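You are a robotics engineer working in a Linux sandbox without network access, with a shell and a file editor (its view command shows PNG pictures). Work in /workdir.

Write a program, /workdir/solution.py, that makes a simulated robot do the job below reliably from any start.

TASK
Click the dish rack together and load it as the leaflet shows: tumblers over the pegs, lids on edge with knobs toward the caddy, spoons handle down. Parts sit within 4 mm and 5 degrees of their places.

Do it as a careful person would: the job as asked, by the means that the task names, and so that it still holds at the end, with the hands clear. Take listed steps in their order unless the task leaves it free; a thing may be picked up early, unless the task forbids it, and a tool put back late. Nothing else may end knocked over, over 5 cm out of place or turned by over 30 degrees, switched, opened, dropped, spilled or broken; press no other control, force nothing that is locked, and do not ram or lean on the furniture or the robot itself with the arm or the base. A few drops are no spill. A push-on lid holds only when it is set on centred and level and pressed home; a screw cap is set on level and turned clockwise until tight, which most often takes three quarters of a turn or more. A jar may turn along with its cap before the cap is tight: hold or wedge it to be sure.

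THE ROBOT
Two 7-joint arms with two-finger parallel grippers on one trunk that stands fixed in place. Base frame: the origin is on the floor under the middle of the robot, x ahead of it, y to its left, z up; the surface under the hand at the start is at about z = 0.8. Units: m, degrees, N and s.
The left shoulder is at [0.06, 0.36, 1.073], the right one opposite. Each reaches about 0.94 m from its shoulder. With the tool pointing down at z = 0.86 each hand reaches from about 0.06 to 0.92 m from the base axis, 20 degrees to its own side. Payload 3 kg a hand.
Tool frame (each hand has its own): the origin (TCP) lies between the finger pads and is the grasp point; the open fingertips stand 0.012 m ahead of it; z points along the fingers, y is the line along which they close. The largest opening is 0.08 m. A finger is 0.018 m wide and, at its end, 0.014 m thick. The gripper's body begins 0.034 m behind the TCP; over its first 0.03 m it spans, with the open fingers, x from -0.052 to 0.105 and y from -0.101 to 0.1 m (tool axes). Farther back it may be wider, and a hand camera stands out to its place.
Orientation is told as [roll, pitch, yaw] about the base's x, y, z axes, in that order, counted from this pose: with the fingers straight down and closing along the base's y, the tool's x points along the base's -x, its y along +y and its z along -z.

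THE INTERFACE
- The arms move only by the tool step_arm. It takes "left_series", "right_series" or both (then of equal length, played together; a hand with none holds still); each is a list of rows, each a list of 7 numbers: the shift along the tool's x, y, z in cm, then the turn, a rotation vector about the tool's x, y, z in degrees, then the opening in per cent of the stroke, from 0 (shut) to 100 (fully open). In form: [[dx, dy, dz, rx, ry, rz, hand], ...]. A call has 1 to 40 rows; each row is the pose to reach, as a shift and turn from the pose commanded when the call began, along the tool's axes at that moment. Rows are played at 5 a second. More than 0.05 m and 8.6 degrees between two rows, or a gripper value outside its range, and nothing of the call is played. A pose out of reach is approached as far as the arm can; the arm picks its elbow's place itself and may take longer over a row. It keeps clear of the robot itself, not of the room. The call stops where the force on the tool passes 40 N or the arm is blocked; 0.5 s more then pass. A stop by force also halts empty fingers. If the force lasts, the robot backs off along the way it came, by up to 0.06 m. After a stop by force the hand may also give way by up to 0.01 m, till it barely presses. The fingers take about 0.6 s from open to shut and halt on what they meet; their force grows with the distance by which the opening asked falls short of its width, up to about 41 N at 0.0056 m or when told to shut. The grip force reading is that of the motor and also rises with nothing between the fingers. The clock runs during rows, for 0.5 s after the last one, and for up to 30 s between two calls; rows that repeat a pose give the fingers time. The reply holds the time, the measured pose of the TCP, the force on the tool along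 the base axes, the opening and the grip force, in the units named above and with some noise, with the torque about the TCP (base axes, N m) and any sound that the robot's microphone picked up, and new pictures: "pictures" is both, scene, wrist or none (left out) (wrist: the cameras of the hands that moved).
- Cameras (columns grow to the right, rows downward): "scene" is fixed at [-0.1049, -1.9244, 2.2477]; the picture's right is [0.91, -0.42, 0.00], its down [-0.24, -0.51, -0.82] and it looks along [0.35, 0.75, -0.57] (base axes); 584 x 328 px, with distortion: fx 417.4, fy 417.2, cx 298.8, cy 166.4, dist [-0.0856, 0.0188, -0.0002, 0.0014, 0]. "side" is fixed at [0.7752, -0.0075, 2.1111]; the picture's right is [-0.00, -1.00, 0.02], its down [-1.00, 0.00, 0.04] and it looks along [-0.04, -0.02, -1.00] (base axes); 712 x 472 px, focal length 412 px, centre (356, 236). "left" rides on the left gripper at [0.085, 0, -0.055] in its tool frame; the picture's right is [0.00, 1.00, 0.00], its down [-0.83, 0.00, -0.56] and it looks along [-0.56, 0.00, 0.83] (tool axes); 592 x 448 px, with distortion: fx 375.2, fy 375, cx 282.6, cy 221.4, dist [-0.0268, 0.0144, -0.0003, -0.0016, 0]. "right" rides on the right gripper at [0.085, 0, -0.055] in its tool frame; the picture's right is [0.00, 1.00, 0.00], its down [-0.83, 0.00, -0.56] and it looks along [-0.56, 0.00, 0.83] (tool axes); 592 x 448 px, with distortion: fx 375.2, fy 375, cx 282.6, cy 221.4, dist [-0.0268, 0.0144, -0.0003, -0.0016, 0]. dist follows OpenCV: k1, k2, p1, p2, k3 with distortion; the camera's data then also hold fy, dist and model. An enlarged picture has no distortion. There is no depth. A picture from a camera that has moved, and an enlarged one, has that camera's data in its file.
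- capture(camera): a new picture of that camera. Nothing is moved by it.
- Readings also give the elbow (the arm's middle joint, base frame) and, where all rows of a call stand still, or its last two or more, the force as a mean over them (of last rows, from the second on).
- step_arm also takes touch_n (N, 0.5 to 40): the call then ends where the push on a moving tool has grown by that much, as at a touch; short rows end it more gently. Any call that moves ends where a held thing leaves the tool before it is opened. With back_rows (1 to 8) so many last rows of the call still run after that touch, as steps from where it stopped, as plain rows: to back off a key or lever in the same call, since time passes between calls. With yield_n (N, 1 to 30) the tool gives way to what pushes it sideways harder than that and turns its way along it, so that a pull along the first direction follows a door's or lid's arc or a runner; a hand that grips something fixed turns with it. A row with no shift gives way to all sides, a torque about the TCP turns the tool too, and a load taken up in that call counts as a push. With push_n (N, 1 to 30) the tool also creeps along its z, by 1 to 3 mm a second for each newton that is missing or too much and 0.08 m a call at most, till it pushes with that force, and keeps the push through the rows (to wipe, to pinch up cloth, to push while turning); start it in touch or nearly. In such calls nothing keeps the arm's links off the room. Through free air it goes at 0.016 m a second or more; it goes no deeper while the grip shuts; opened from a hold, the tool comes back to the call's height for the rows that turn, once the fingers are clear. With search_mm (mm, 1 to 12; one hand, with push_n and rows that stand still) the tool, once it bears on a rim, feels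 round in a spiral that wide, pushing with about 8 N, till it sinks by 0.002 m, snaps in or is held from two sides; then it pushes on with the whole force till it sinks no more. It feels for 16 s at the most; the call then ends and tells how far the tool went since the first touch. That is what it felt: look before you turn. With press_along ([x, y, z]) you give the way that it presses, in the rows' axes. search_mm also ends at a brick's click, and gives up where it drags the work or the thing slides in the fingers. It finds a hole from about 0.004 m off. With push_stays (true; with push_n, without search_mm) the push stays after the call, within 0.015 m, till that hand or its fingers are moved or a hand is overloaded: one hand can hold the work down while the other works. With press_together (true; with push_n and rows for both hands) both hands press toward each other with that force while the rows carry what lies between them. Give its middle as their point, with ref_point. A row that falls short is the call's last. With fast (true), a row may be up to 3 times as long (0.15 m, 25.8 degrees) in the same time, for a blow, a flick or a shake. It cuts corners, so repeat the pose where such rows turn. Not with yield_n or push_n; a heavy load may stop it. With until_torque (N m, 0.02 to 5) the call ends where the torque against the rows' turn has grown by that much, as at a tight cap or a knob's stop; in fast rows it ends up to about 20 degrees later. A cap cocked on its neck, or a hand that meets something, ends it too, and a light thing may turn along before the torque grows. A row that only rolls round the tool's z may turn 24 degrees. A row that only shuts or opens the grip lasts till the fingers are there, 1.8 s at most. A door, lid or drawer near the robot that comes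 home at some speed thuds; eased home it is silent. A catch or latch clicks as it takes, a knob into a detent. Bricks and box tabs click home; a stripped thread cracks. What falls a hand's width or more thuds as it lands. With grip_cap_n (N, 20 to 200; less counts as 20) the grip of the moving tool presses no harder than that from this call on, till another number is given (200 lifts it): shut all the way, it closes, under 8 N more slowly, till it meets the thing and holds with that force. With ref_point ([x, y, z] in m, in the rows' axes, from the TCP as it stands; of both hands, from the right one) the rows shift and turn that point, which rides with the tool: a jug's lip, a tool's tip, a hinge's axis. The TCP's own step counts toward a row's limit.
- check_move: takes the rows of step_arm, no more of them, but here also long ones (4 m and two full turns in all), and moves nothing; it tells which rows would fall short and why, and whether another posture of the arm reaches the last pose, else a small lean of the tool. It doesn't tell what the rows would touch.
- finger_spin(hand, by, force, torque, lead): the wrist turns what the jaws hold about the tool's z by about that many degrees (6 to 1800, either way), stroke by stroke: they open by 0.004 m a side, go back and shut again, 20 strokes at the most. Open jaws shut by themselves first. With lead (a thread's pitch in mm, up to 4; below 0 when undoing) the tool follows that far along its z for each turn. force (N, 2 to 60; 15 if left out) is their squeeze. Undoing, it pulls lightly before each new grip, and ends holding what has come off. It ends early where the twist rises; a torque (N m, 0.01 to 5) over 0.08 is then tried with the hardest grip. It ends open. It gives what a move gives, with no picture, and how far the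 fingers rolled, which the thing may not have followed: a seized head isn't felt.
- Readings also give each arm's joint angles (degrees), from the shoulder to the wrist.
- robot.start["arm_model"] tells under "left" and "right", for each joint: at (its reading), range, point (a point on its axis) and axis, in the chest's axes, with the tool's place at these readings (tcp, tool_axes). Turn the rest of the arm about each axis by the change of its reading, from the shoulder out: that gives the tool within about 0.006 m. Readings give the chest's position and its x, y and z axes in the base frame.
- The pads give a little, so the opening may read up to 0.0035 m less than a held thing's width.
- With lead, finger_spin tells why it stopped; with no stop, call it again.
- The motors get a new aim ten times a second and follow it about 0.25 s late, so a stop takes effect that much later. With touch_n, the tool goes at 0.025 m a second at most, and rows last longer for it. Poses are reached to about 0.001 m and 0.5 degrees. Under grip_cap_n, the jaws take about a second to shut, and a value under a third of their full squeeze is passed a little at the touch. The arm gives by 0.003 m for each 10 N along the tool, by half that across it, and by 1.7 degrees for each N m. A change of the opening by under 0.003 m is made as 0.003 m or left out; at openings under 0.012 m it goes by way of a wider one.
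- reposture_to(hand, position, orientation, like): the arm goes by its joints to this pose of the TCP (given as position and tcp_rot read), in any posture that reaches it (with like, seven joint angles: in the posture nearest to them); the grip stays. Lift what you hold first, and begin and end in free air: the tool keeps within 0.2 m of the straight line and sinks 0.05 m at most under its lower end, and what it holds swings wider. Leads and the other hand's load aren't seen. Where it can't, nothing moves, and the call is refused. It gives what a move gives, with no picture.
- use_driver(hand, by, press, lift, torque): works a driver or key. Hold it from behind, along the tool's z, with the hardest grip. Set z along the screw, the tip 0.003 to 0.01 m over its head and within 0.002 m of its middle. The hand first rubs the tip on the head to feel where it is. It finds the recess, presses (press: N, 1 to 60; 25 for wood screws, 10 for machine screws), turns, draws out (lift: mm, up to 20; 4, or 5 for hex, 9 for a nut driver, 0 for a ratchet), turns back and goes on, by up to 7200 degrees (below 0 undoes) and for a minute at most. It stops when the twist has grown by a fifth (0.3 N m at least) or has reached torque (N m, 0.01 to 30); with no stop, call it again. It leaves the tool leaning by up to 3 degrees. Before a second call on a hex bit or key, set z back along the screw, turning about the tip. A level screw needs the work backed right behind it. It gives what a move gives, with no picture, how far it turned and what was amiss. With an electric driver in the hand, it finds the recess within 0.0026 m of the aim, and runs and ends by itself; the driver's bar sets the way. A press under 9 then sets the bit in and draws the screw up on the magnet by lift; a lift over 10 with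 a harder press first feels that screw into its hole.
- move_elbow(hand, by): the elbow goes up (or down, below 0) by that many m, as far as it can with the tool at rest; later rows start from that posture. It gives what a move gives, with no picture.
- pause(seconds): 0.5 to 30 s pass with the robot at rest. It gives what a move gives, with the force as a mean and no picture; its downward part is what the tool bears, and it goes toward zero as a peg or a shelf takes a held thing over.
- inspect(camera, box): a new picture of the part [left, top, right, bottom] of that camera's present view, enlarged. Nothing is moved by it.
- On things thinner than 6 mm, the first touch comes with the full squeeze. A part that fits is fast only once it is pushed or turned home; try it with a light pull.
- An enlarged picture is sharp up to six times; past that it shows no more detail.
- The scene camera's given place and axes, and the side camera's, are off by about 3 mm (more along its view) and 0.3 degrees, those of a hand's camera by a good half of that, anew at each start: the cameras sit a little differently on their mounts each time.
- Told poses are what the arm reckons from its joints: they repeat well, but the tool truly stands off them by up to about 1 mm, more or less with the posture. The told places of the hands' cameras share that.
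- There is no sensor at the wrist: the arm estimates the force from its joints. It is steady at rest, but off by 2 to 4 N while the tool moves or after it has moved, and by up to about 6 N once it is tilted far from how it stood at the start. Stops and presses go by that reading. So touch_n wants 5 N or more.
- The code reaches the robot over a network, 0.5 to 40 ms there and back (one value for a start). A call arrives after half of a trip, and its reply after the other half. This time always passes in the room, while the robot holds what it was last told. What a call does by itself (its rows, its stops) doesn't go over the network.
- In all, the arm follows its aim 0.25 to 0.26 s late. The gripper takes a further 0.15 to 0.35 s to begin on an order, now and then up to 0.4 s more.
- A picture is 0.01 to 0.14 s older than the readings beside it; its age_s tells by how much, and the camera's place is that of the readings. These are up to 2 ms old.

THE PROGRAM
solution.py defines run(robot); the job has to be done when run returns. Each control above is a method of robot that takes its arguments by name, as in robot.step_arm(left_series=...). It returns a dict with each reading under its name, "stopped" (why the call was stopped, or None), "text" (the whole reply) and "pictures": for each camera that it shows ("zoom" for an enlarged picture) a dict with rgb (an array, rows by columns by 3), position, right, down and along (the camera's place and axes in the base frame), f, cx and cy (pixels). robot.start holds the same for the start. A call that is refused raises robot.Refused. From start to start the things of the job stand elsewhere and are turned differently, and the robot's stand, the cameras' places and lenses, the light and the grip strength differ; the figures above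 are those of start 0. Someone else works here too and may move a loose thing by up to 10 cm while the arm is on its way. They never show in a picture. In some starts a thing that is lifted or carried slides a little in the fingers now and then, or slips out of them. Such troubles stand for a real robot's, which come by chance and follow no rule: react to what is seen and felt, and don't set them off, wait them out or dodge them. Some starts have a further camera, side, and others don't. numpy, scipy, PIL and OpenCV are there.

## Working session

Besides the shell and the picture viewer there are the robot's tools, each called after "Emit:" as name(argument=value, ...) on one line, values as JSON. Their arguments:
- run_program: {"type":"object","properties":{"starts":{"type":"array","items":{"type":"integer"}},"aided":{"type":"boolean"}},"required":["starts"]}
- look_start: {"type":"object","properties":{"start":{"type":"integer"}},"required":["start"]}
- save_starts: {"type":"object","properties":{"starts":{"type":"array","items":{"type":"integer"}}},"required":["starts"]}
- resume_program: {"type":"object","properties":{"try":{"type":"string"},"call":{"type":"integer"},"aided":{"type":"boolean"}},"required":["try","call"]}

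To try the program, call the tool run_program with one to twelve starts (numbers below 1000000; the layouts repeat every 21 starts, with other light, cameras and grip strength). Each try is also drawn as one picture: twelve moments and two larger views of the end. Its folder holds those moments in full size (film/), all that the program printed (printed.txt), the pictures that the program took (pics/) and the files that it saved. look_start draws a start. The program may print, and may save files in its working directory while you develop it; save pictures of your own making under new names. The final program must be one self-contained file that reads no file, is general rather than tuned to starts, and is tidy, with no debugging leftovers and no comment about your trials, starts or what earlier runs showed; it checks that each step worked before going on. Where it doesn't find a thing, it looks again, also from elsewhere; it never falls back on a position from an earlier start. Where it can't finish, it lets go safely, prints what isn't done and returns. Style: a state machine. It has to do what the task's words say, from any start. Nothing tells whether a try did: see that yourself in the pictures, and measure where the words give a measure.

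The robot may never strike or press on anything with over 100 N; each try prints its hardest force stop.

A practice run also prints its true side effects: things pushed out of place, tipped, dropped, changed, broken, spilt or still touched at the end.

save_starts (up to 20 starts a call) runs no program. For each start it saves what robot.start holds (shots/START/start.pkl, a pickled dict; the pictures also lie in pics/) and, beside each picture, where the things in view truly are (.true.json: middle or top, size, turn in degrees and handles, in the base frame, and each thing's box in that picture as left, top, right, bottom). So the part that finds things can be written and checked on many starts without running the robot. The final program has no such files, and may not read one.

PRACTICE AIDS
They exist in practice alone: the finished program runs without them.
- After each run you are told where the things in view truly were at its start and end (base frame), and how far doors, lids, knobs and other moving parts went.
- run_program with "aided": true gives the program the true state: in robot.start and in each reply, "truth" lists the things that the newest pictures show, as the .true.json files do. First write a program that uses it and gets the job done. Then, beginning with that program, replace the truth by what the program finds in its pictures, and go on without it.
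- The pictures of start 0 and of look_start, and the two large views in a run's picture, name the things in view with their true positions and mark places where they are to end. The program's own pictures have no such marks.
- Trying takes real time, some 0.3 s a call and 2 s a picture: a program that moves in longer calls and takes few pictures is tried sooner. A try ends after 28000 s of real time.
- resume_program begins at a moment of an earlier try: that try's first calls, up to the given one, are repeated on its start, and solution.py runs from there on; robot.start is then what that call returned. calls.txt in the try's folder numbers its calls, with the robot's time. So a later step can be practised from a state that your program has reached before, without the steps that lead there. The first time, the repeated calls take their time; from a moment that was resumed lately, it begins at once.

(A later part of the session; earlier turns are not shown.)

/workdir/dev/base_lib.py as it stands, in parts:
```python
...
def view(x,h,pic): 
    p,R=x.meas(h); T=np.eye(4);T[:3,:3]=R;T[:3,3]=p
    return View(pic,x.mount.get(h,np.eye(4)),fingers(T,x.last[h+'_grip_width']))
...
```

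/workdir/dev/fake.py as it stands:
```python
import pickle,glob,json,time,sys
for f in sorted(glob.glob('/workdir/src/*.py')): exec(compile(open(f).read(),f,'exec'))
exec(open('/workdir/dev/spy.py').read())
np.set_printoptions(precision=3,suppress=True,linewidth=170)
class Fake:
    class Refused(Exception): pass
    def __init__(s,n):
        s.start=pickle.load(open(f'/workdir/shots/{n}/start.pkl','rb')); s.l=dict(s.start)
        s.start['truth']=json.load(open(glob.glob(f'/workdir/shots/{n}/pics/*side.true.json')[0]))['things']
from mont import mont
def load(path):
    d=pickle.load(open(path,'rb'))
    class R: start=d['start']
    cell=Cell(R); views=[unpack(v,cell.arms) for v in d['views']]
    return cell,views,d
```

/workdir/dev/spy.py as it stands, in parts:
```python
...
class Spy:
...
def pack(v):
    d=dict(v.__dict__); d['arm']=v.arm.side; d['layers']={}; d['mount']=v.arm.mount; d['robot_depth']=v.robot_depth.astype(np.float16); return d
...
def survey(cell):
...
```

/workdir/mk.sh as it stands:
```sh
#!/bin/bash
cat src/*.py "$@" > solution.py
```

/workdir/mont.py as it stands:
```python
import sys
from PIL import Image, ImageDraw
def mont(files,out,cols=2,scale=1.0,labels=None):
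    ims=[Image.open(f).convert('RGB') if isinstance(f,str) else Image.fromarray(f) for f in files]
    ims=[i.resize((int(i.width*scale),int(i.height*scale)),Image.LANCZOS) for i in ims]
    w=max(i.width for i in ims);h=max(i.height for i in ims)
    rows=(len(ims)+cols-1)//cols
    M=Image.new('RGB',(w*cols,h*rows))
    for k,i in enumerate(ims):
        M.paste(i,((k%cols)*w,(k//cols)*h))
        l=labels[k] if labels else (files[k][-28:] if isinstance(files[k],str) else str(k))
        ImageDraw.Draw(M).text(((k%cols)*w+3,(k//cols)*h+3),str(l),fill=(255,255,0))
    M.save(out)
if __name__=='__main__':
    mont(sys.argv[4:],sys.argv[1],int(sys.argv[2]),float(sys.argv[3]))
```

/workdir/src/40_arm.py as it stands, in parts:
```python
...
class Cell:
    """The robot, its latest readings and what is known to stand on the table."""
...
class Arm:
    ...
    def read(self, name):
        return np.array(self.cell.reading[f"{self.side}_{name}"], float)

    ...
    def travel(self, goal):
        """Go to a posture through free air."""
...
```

View /workdir/v/a.png

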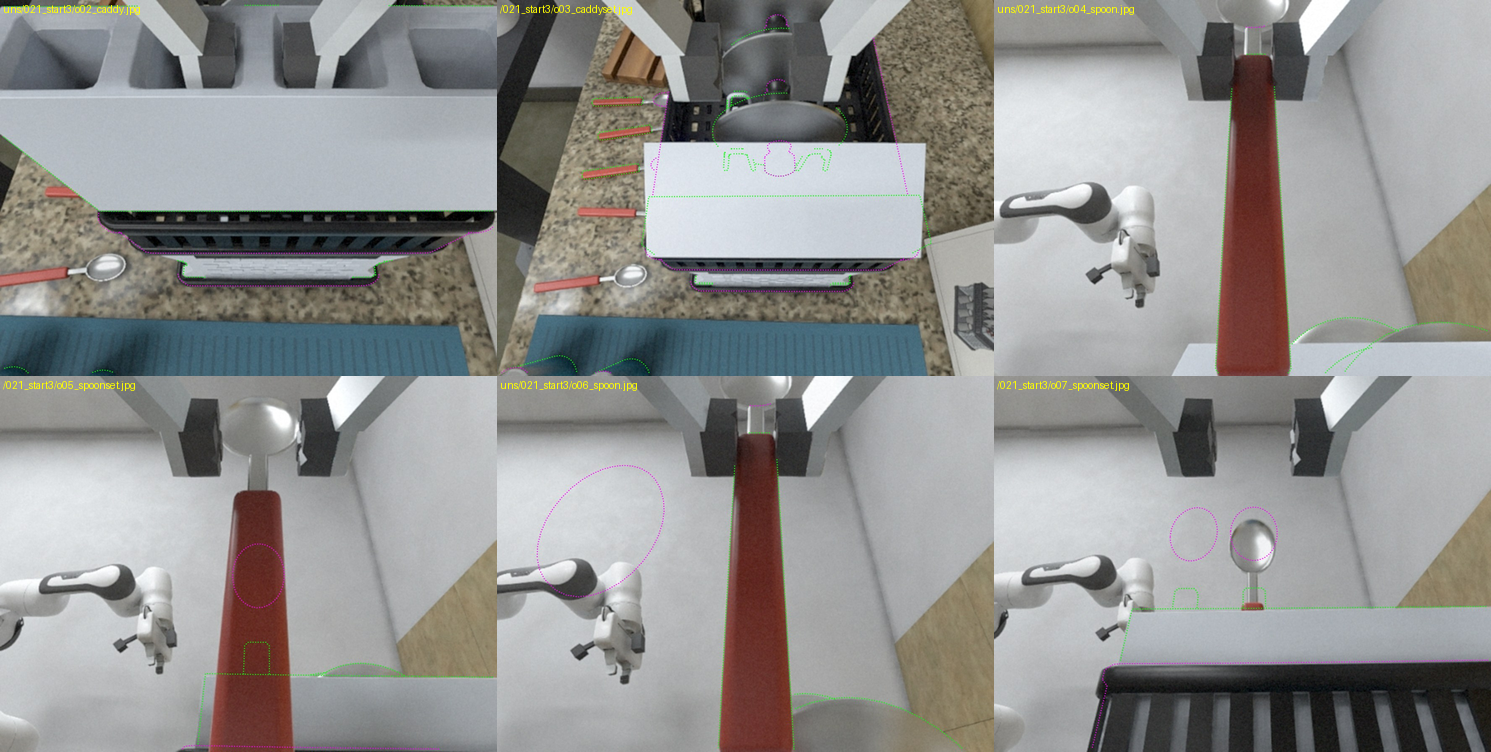

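```bash
cd /workdir && cat > dev/e6.py <<'EOF'
def run(robot):
    cell=Cell(Spy(robot,quiet=True))
    views=survey(cell)
    cell.arms[1].travel(cell.arms[1].home)
    tr=cell.robot.capture(camera='scene').get('truth')
    _pickle.dump(dict(views=[pack(v) for v in views],truth=robot.start['truth'],truth2=tr,start={k:v for k,v in robot.start.items() if k!='pictures'}),open('survey.pkl','wb'))
EOF
./mk.sh dev/spy.py dev/e6.py
```

```text
(no output)
```

Emit:
run_program(starts=[0,1,2,4,5,7,8,10], aided=true)

```text
start 0: the program ran to its end; ended at 29 s after 24 calls; force stops 0; side effects: none; picture: runs/022_start0/film.png
truly, at the start (base frame, m): rack base middle [0.881, -0.001, 0.829], turned -80.0 degrees; small tumbler middle [0.469, -0.372, 0.844], turned -93.0 degrees; small tumbler middle [0.465, -0.477, 0.844], turned -93.0 degrees; small tumbler middle [0.46, -0.582, 0.844], turned -93.0 degrees; small tumbler middle [0.564, -0.376, 0.844], turned -93.0 degrees; small tumbler middle [0.56, -0.481, 0.844], turned -93.0 degrees; small tumbler middle [0.555, -0.586, 0.844], turned -93.0 degrees; rack basket middle [0.877, 0.356, 0.837], turned -93.0 degrees; large washed lid middle [0.858, -0.404, 0.823], turned -93.0 degrees; large washed lid middle [0.85, -0.589, 0.823], turned -93.0 degrees; small washed lid middle [0.691, -0.432, 0.823], turned -83.0 degrees; small washed lid middle [0.686, -0.594, 0.823], turned 11.0 degrees; spoon caddy middle [0.5, 0.463, 0.842], turned 51.0 degrees; red-handled spoon middle [0.528, 0.023, 0.805], turned 96.0 degrees; red-handled spoon middle [0.484, -0.047, 0.805], turned 91.0 degrees; red-handled spoon middle [0.545, -0.102, 0.805], turned 94.0 degrees
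truly, at the end (base frame, m): rack base middle [0.881, -0.001, 0.829], turned -80.0 degrees; small tumbler middle [0.469, -0.372, 0.844], turned -93.0 degrees; small tumbler middle [0.465, -0.477, 0.844], turned -93.0 degrees; small tumbler middle [0.46, -0.582, 0.844], turned -93.0 degrees; small tumbler middle [0.564, -0.376, 0.844], turned -93.0 degrees; small tumbler middle [0.56, -0.481, 0.844], turned -93.0 degrees; small tumbler middle [0.555, -0.586, 0.844], turned -93.0 degrees; rack basket middle [0.877, 0.356, 0.837], turned -93.0 degrees; large washed lid middle [0.858, -0.404, 0.823], turned -93.0 degrees; large washed lid middle [0.85, -0.589, 0.823], turned -93.0 degrees; small washed lid middle [0.691, -0.432, 0.823], turned -83.0 degrees; small washed lid middle [0.686, -0.594, 0.823], turned 11.0 degrees; spoon caddy middle [0.5, 0.463, 0.842], turned 51.0 degrees; red-handled spoon middle [0.528, 0.023, 0.805], turned 96.0 degrees; red-handled spoon middle [0.484, -0.047, 0.805], turned 91.0 degrees; red-handled spoon middle [0.545, -0.102, 0.805], turned 94.0 degrees

start 1: the program ran to its end; ended at 30 s after 24 calls; force stops 0; side effects: none; picture: runs/022_start1/film.png
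truly, at the start (base frame, m): rack base middle [0.874, -0.021, 0.829], turned -97.0 degrees; small tumbler middle [0.469, -0.418, 0.844], turned -91.0 degrees; small tumbler middle [0.468, -0.523, 0.844], turned -91.0 degrees; small tumbler middle [0.467, -0.628, 0.844], turned -91.0 degrees; small tumbler middle [0.564, -0.419, 0.844], turned -91.0 degrees; small tumbler middle [0.563, -0.524, 0.844], turned -91.0 degrees; small tumbler middle [0.562, -0.629, 0.844], turned -91.0 degrees; rack basket middle [0.831, 0.325, 0.837], turned -174.0 degrees; large washed lid middle [0.859, -0.438, 0.823], turned -91.0 degrees; large washed lid middle [0.857, -0.623, 0.823], turned -91.0 degrees; small washed lid middle [0.692, -0.324, 0.822], turned 110.0 degrees; small washed lid middle [0.687, -0.606, 0.823], turned -91.0 degrees; spoon caddy middle [0.572, 0.456, 0.842], turned -94.0 degrees; red-handled spoon middle [0.518, 0.041, 0.805], turned 89.0 degrees; red-handled spoon middle [0.54, -0.039, 0.805], turned 82.0 degrees; red-handled spoon middle [0.5, -0.111, 0.805], turned 95.0 degrees
truly, at the end (base frame, m): rack base middle [0.874, -0.021, 0.829], turned -97.0 degrees; small tumbler middle [0.469, -0.418, 0.844], turned -91.0 degrees; small tumbler middle [0.468, -0.523, 0.844], turned -91.0 degrees; small tumbler middle [0.467, -0.628, 0.844], turned -91.0 degrees; small tumbler middle [0.564, -0.419, 0.844], turned -91.0 degrees; small tumbler middle [0.563, -0.524, 0.844], turned -91.0 degrees; small tumbler middle [0.562, -0.629, 0.844], turned -91.0 degrees; rack basket middle [0.831, 0.325, 0.837], turned -174.0 degrees; large washed lid middle [0.859, -0.438, 0.823], turned -91.0 degrees; large washed lid middle [0.857, -0.623, 0.823], turned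 -91.0 degrees; small washed lid middle [0.692, -0.324, 0.822], turned 110.0 degrees; small washed lid middle [0.687, -0.606, 0.823], turned -91.0 degrees; spoon caddy middle [0.572, 0.456, 0.842], turned -94.0 degrees; red-handled spoon middle [0.518, 0.041, 0.805], turned 89.0 degrees; red-handled spoon middle [0.54, -0.039, 0.805], turned 82.0 degrees; red-handled spoon middle [0.5, -0.111, 0.805], turned 95.0 degrees

start 2: the program ran to its end; ended at 30 s after 24 calls; force stops 0; side effects: none; picture: runs/022_start2/film.png
truly, at the start (base frame, m): rack base middle [0.745, -0.072, 0.829], turned 171.0 degrees; small tumbler middle [0.46, -0.369, 0.844], turned -91.0 degrees; small tumbler middle [0.458, -0.474, 0.844], turned -91.0 degrees; small tumbler middle [0.456, -0.579, 0.844], turned -91.0 degrees; small tumbler middle [0.555, -0.371, 0.844], turned -91.0 degrees; small tumbler middle [0.553, -0.476, 0.844], turned -91.0 degrees; small tumbler middle [0.551, -0.581, 0.844], turned -91.0 degrees; rack basket middle [0.904, 0.353, 0.837], turned -160.0 degrees; large washed lid middle [0.849, -0.391, 0.823], turned -91.0 degrees; large washed lid middle [0.846, -0.576, 0.823], turned -91.0 degrees; small washed lid middle [0.679, -0.393, 0.823], turned -91.0 degrees; small washed lid middle [0.684, -0.633, 0.823], turned 10.0 degrees; spoon caddy middle [0.606, 0.473, 0.842], turned 0.0 degrees; red-handled spoon middle [0.486, 0.096, 0.805], turned 83.0 degrees; red-handled spoon middle [0.512, 0.024, 0.805], turned 95.0 degrees; red-handled spoon middle [0.512, -0.044, 0.805], turned 89.0 degrees
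truly, at the end (base frame, m): rack base middle [0.745, -0.072, 0.829], turned 171.0 degrees; small tumbler middle [0.46, -0.369, 0.844], turned -91.0 degrees; small tumbler middle [0.458, -0.474, 0.844], turned -91.0 degrees; small tumbler middle [0.456, -0.579, 0.844], turned -91.0 degrees; small tumbler middle [0.555, -0.371, 0.844], turned -91.0 degrees; small tumbler middle [0.553, -0.476, 0.844], turned -91.0 degrees; small tumbler middle [0.551, -0.581, 0.844], turned -91.0 degrees; rack basket middle [0.904, 0.353, 0.837], turned -160.0 degrees; large washed lid middle [0.849, -0.391, 0.823], turned -91.0 degrees; large washed lid middle [0.846, -0.576, 0.823], turned -91.0 degrees; small washed lid middle [0.679, -0.393, 0.823], turned -91.0 degrees; small washed lid middle [0.684, -0.633, 0.823], turned 10.0 degrees; spoon caddy middle [0.606, 0.473, 0.842], turned 0.0 degrees; red-handled spoon middle [0.486, 0.096, 0.805], turned 83.0 degrees; red-handled spoon middle [0.512, 0.024, 0.805], turned 95.0 degrees; red-handled spoon middle [0.512, -0.044, 0.805], turned 89.0 degrees

start 4: the program ran to its end; ended at 28 s after 24 calls; force stops 0; side effects: none; picture: runs/022_start4/film.png
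truly, at the start (base frame, m): rack base middle [0.736, -0.169, 0.829], turned -175.0 degrees; small tumbler middle [0.477, -0.473, 0.844], turned -89.0 degrees; small tumbler middle [0.48, -0.578, 0.844], turned -89.0 degrees; small tumbler middle [0.482, -0.683, 0.844], turned -89.0 degrees; small tumbler middle [0.572, -0.471, 0.844], turned -89.0 degrees; small tumbler middle [0.575, -0.576, 0.844], turned -89.0 degrees; small tumbler middle [0.577, -0.681, 0.844], turned -89.0 degrees; rack basket middle [0.919, 0.285, 0.837], turned -25.0 degrees; large washed lid middle [0.867, -0.48, 0.823], turned -89.0 degrees; large washed lid middle [0.872, -0.665, 0.823], turned -89.0 degrees; small washed lid middle [0.698, -0.489, 0.823], turned -89.0 degrees; small washed lid middle [0.712, -0.685, 0.823], turned 84.0 degrees; spoon caddy middle [0.537, 0.394, 0.842], turned -158.0 degrees; red-handled spoon middle [0.496, -0.016, 0.805], turned 103.0 degrees; red-handled spoon middle [0.507, -0.089, 0.805], turned 91.0 degrees; red-handled spoon middle [0.499, -0.152, 0.805], turned 83.0 degrees
truly, at the end (base frame, m): rack base middle [0.736, -0.169, 0.829], turned -175.0 degrees; small tumbler middle [0.477, -0.473, 0.844], turned -89.0 degrees; small tumbler middle [0.48, -0.578, 0.844], turned -89.0 degrees; small tumbler middle [0.482, -0.683, 0.844], turned -89.0 degrees; small tumbler middle [0.572, -0.471, 0.844], turned -89.0 degrees; small tumbler middle [0.575, -0.576, 0.844], turned -89.0 degrees; small tumbler middle [0.577, -0.681, 0.844], turned -89.0 degrees; rack basket middle [0.919, 0.285, 0.837], turned -25.0 degrees; large washed lid middle [0.867, -0.48, 0.823], turned -89.0 degrees; large washed lid middle [0.872, -0.665, 0.823], turned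 -89.0 degrees; small washed lid middle [0.698, -0.489, 0.823], turned -89.0 degrees; small washed lid middle [0.712, -0.685, 0.823], turned 84.0 degrees; spoon caddy middle [0.537, 0.394, 0.842], turned -158.0 degrees; red-handled spoon middle [0.496, -0.016, 0.805], turned 103.0 degrees; red-handled spoon middle [0.507, -0.089, 0.805], turned 91.0 degrees; red-handled spoon middle [0.499, -0.152, 0.805], turned 83.0 degrees

start 5: the program ran to its end; ended at 29 s after 24 calls; force stops 0; side effects: none; picture: runs/022_start5/film.png
truly, at the start (base frame, m): rack base middle [0.813, -0.056, 0.829], turned -79.0 degrees; small tumbler middle [0.463, -0.438, 0.844], turned -87.0 degrees; small tumbler middle [0.468, -0.543, 0.844], turned -87.0 degrees; small tumbler middle [0.473, -0.648, 0.844], turned -87.0 degrees; small tumbler middle [0.557, -0.433, 0.844], turned -87.0 degrees; small tumbler middle [0.563, -0.538, 0.844], turned -87.0 degrees; small tumbler middle [0.568, -0.643, 0.844], turned -87.0 degrees; rack basket middle [0.944, 0.342, 0.837], turned -57.0 degrees; large washed lid middle [0.848, -0.325, 0.822], turned 7.0 degrees; large washed lid middle [0.867, -0.663, 0.823], turned -171.0 degrees; small washed lid middle [0.683, -0.447, 0.823], turned -87.0 degrees; small washed lid middle [0.675, -0.626, 0.823], turned -175.0 degrees; spoon caddy middle [0.494, 0.451, 0.842], turned 52.0 degrees; red-handled spoon middle [0.495, 0.025, 0.805], turned 98.0 degrees; red-handled spoon middle [0.52, -0.048, 0.805], turned 94.0 degrees; red-handled spoon middle [0.507, -0.115, 0.805], turned 88.0 degrees
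truly, at the end (base frame, m): rack base middle [0.813, -0.056, 0.829], turned -79.0 degrees; small tumbler middle [0.463, -0.438, 0.844], turned -87.0 degrees; small tumbler middle [0.468, -0.543, 0.844], turned -87.0 degrees; small tumbler middle [0.473, -0.648, 0.844], turned -87.0 degrees; small tumbler middle [0.557, -0.433, 0.844], turned -87.0 degrees; small tumbler middle [0.563, -0.538, 0.844], turned -87.0 degrees; small tumbler middle [0.568, -0.643, 0.844], turned -87.0 degrees; rack basket middle [0.944, 0.342, 0.837], turned -57.0 degrees; large washed lid middle [0.848, -0.325, 0.822], turned 7.0 degrees; large washed lid middle [0.867, -0.663, 0.823], turned -171.0 degrees; small washed lid middle [0.683, -0.447, 0.823], turned -87.0 degrees; small washed lid middle [0.675, -0.626, 0.823], turned -175.0 degrees; spoon caddy middle [0.494, 0.451, 0.842], turned 52.0 degrees; red-handled spoon middle [0.495, 0.025, 0.805], turned 98.0 degrees; red-handled spoon middle [0.52, -0.048, 0.805], turned 94.0 degrees; red-handled spoon middle [0.507, -0.115, 0.805], turned 88.0 degrees

start 7: the program ran to its end; ended at 30 s after 24 calls; force stops 0; side effects: none; picture: runs/022_start7/film.png
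truly, at the start (base frame, m): rack base middle [0.881, -0.051, 0.829], turned 87.0 degrees; small tumbler middle [0.469, -0.415, 0.844], turned -88.0 degrees; small tumbler middle [0.473, -0.52, 0.844], turned -88.0 degrees; small tumbler middle [0.477, -0.625, 0.844], turned -88.0 degrees; small tumbler middle [0.564, -0.411, 0.844], turned -88.0 degrees; small tumbler middle [0.568, -0.516, 0.844], turned -88.0 degrees; small tumbler middle [0.572, -0.621, 0.844], turned -88.0 degrees; rack basket middle [0.844, 0.265, 0.837], turned 104.0 degrees; large washed lid middle [0.86, -0.415, 0.823], turned -88.0 degrees; large washed lid middle [0.867, -0.6, 0.823], turned -88.0 degrees; small washed lid middle [0.69, -0.427, 0.823], turned -88.0 degrees; small washed lid middle [0.696, -0.592, 0.823], turned -88.0 degrees; spoon caddy middle [0.506, 0.419, 0.842], turned -63.0 degrees; red-handled spoon middle [0.512, 0.03, 0.805], turned 90.0 degrees; red-handled spoon middle [0.52, -0.027, 0.805], turned 84.0 degrees; red-handled spoon middle [0.543, -0.098, 0.805], turned 100.0 degrees
truly, at the end (base frame, m): rack base middle [0.881, -0.051, 0.829], turned 87.0 degrees; small tumbler middle [0.469, -0.415, 0.844], turned -88.0 degrees; small tumbler middle [0.473, -0.52, 0.844], turned -88.0 degrees; small tumbler middle [0.477, -0.625, 0.844], turned -88.0 degrees; small tumbler middle [0.564, -0.411, 0.844], turned -88.0 degrees; small tumbler middle [0.568, -0.516, 0.844], turned -88.0 degrees; small tumbler middle [0.572, -0.621, 0.844], turned -88.0 degrees; rack basket middle [0.844, 0.265, 0.837], turned 104.0 degrees; large washed lid middle [0.86, -0.415, 0.823], turned -88.0 degrees; large washed lid middle [0.867, -0.6, 0.823], turned -88.0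 degrees; small washed lid middle [0.69, -0.427, 0.823], turned -88.0 degrees; small washed lid middle [0.696, -0.592, 0.823], turned -88.0 degrees; spoon caddy middle [0.506, 0.419, 0.842], turned -63.0 degrees; red-handled spoon middle [0.512, 0.03, 0.805], turned 90.0 degrees; red-handled spoon middle [0.52, -0.027, 0.805], turned 84.0 degrees; red-handled spoon middle [0.543, -0.098, 0.805], turned 100.0 degrees

start 8: the program ran to its end; ended at 31 s after 24 calls; force stops 0; side effects: none; picture: runs/022_start8/film.png
truly, at the start (base frame, m): rack base middle [0.726, -0.098, 0.829], turned -180.0 degrees; small tumbler middle [0.466, -0.378, 0.844], turned -92.0 degrees; small tumbler middle [0.463, -0.483, 0.844], turned -92.0 degrees; small tumbler middle [0.46, -0.588, 0.844], turned -92.0 degrees; small tumbler middle [0.561, -0.38, 0.844], turned -92.0 degrees; small tumbler middle [0.558, -0.485, 0.844], turned -92.0 degrees; small tumbler middle [0.555, -0.59, 0.844], turned -92.0 degrees; rack basket middle [0.814, 0.363, 0.837], turned 162.0 degrees; large washed lid middle [0.855, -0.404, 0.823], turned -92.0 degrees; large washed lid middle [0.85, -0.589, 0.823], turned -92.0 degrees; small washed lid middle [0.697, -0.37, 0.823], turned -7.0 degrees; small washed lid middle [0.68, -0.569, 0.823], turned -92.0 degrees; spoon caddy middle [0.565, 0.466, 0.842], turned -66.0 degrees; red-handled spoon middle [0.509, 0.036, 0.805], turned 82.0 degrees; red-handled spoon middle [0.509, -0.032, 0.805], turned 94.0 degrees; red-handled spoon middle [0.504, -0.105, 0.805], turned 93.0 degrees
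truly, at the end (base frame, m): rack base middle [0.726, -0.098, 0.829], turned -180.0 degrees; small tumbler middle [0.466, -0.378, 0.844], turned -92.0 degrees; small tumbler middle [0.463, -0.483, 0.844], turned -92.0 degrees; small tumbler middle [0.46, -0.588, 0.844], turned -92.0 degrees; small tumbler middle [0.561, -0.38, 0.844], turned -92.0 degrees; small tumbler middle [0.558, -0.485, 0.844], turned -92.0 degrees; small tumbler middle [0.555, -0.59, 0.844], turned -92.0 degrees; rack basket middle [0.814, 0.363, 0.837], turned 162.0 degrees; large washed lid middle [0.855, -0.404, 0.823], turned -92.0 degrees; large washed lid middle [0.85, -0.589, 0.823], turned -92.0 degrees; small washed lid middle [0.697, -0.37, 0.823], turned -7.0 degrees; small washed lid middle [0.68, -0.569, 0.823], turned -92.0 degrees; spoon caddy middle [0.565, 0.466, 0.842], turned -66.0 degrees; red-handled spoon middle [0.509, 0.036, 0.805], turned 82.0 degrees; red-handled spoon middle [0.509, -0.032, 0.805], turned 94.0 degrees; red-handled spoon middle [0.504, -0.105, 0.805], turned 93.0 degrees

start 10: the program ran to its end; ended at 31 s after 24 calls; force stops 0; side effects: none; picture: runs/022_start10/film.png
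truly, at the start (base frame, m): rack base middle [0.833, -0.039, 0.829], turned -104.0 degrees; small tumbler middle [0.45, -0.44, 0.844], turned -90.0 degrees; small tumbler middle [0.451, -0.545, 0.844], turned -90.0 degrees; small tumbler middle [0.452, -0.65, 0.844], turned -90.0 degrees; small tumbler middle [0.545, -0.44, 0.844], turned -90.0 degrees; small tumbler middle [0.546, -0.545, 0.844], turned -90.0 degrees; small tumbler middle [0.547, -0.65, 0.844], turned -90.0 degrees; rack basket middle [0.845, 0.35, 0.837], turned -176.0 degrees; large washed lid middle [0.861, -0.334, 0.822], turned -86.0 degrees; large washed lid middle [0.842, -0.637, 0.823], turned -90.0 degrees; small washed lid middle [0.7, -0.361, 0.823], turned 1.0 degrees; small washed lid middle [0.672, -0.624, 0.823], turned -90.0 degrees; spoon caddy middle [0.543, 0.402, 0.842], turned 81.0 degrees; red-handled spoon middle [0.508, 0.029, 0.805], turned 94.0 degrees; red-handled spoon middle [0.523, -0.045, 0.805], turned 95.0 degrees; red-handled spoon middle [0.525, -0.11, 0.805], turned 85.0 degrees
truly, at the end (base frame, m): rack base middle [0.833, -0.039, 0.829], turned -104.0 degrees; small tumbler middle [0.45, -0.44, 0.844], turned -90.0 degrees; small tumbler middle [0.451, -0.545, 0.844], turned -90.0 degrees; small tumbler middle [0.452, -0.65, 0.844], turned -90.0 degrees; small tumbler middle [0.545, -0.44, 0.844], turned -90.0 degrees; small tumbler middle [0.546, -0.545, 0.844], turned -90.0 degrees; small tumbler middle [0.547, -0.65, 0.844], turned -90.0 degrees; rack basket middle [0.845, 0.35, 0.837], turned -176.0 degrees; large washed lid middle [0.861, -0.334, 0.822], turned -86.0 degrees; large washed lid middle [0.842, -0.637, 0.823], turned -90.0 degrees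; small washed lid middle [0.7, -0.361, 0.823], turned 1.0 degrees; small washed lid middle [0.672, -0.624, 0.823], turned -90.0 degrees; spoon caddy middle [0.543, 0.402, 0.842], turned 81.0 degrees; red-handled spoon middle [0.508, 0.029, 0.805], turned 94.0 degrees; red-handled spoon middle [0.523, -0.045, 0.805], turned 95.0 degrees; red-handled spoon middle [0.525, -0.11, 0.805], turned 85.0 degrees
```

```bash
cd /workdir && mkdir -p sv && for s in 0 1 2 4 5 7 8 10; do cp runs/022_start$s/survey.pkl sv/$s.pkl; done; cp runs/010_start3/survey.pkl sv/3.pkl; cp runs/010_start6/survey.pkl sv/6.pkl; cat > dev/t8.py <<'EOF'
exec(open('dev/fake.py').read())
ims=[]
for s in (0,1,2,4,5,7,8,10):
    cell,views,d=load(f'sv/{s}.pkl')
    ims+=[views[k].rgb[::-1,::-1].copy() for k in (0,6)]
mont(ims,'v/a.png',4,0.66)
EOF
python dev/t8.py
```

```text
(no output)
```

View /workdir/v/a.png

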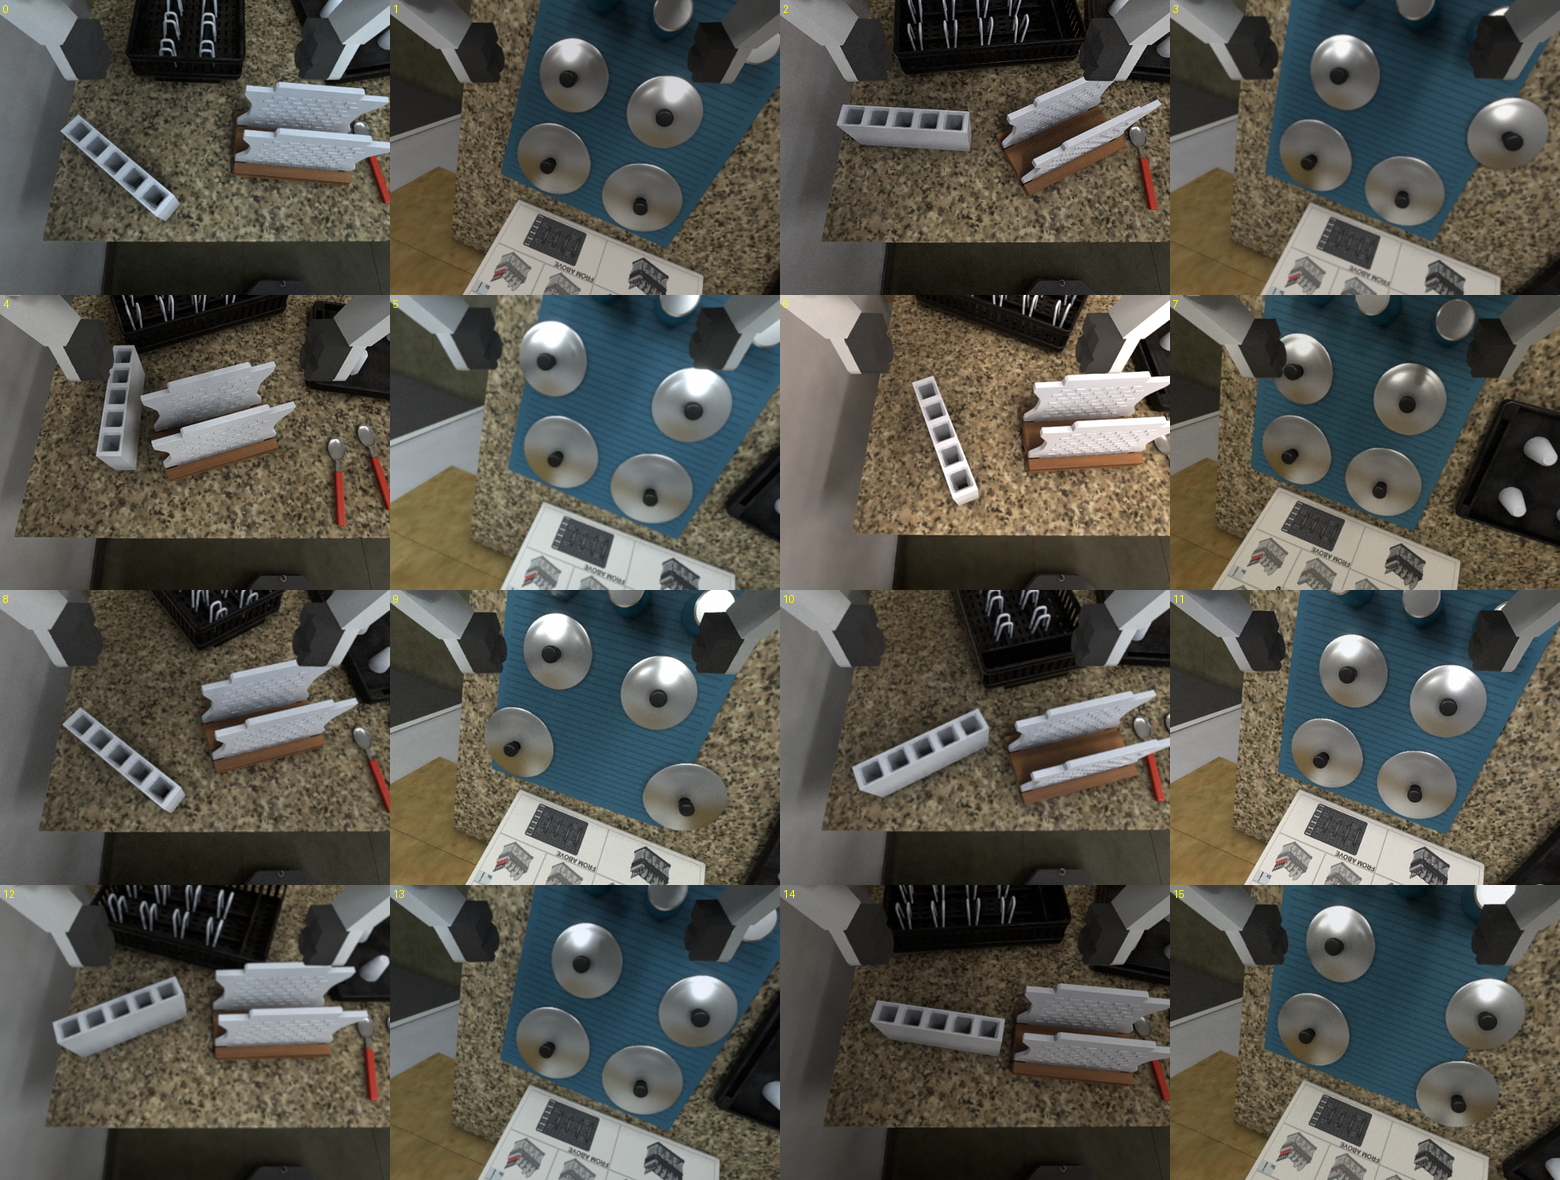

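```bash
cd /workdir && cat > dev/t8.py <<'EOF'
exec(open('dev/fake.py').read())
def ramp(v,a,b): return np.clip((v-a)/(b-a),0,1)
def stuffs(view):
    log=np.log(cv2.GaussianBlur(view.rgb.astype(np.float32),(0,0),1.5)+6)
    light=log.mean(-1); speck=cv2.medianBlur(np.clip(np.abs(light-cv2.GaussianBlur(light,(0,0),2.5))*2000,0,255).astype(np.uint8),13)/2000
    warm=log[...,0]-log[...,2]
    pick=(speck>np.percentile(speck,75))&(light>3.7)&(warm>0.1)
    ref=np.median(log[pick],0); s=np.median(speck[pick]); log=log-ref
    return log.mean(-1),log[...,2]-log[...,0],log[...,0]-log[...,1],speck/s,np.exp(ref),s
ims=[]
for s,k in ((4,0),(10,0),(5,6),(2,5),(1,7)):
    cell,views,d=load(f'sv/{s}.pkl')
    for v in views: print(np.round(stuffs(v)[4]),end=' ')
    print()
    v=views[k]; l,b,r,sp,_,_=stuffs(v)
    cm=lambda x:cv2.applyColorMap((x*255).astype(np.uint8),cv2.COLORMAP_TURBO)[::-1,::-1,::-1].copy()
    ims+=[v.rgb[::-1,::-1].copy(),cm(ramp(l,-2,1)),cm(ramp(b,-0.8,1.2)),cm(ramp(sp,0,1.5))]
mont(ims,'v/a.png',4,0.6)
EOF
python dev/t8.py
```

```text
[125. 106.  83.] [91. 77. 60.] [83. 70. 56.] [105.  87.  69.] [84. 71. 57.] [97. 85. 64.] [101.  90.  69.] [85. 74. 57.] [87. 74. 56.] [85. 73. 56.] 
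[69. 61. 47.] [65. 57. 43.] [69. 60. 47.] [76. 64. 51.] [61. 54. 43.] [102.  92.  72.] [99. 89. 69.] [85. 76. 60.] [88. 78. 61.] [92. 83. 66.] 
[86. 78. 63.] [81. 73. 58.] [75. 67. 54.] [83. 72. 59.] [72. 65. 53.] [108.  99.  80.] [111. 103.  82.] [90. 82. 66.] [94. 85. 69.] [97. 89. 72.] 
[91. 81. 64.] [80. 72. 56.] [82. 73. 58.] [95. 83. 67.] [72. 64. 52.] [124. 117.  97.] [110. 105.  85.] [94. 89. 73.] [100.  92.  76.] [108. 103.  86.] 
[86. 76. 61.] [73. 65. 52.] [72. 63. 50.] [86. 72. 59.] [64. 57. 46.] [116. 104.  83.] [101.  91.  72.] [86. 76. 61.] [94. 82. 66.] [91. 81. 66.] 
```

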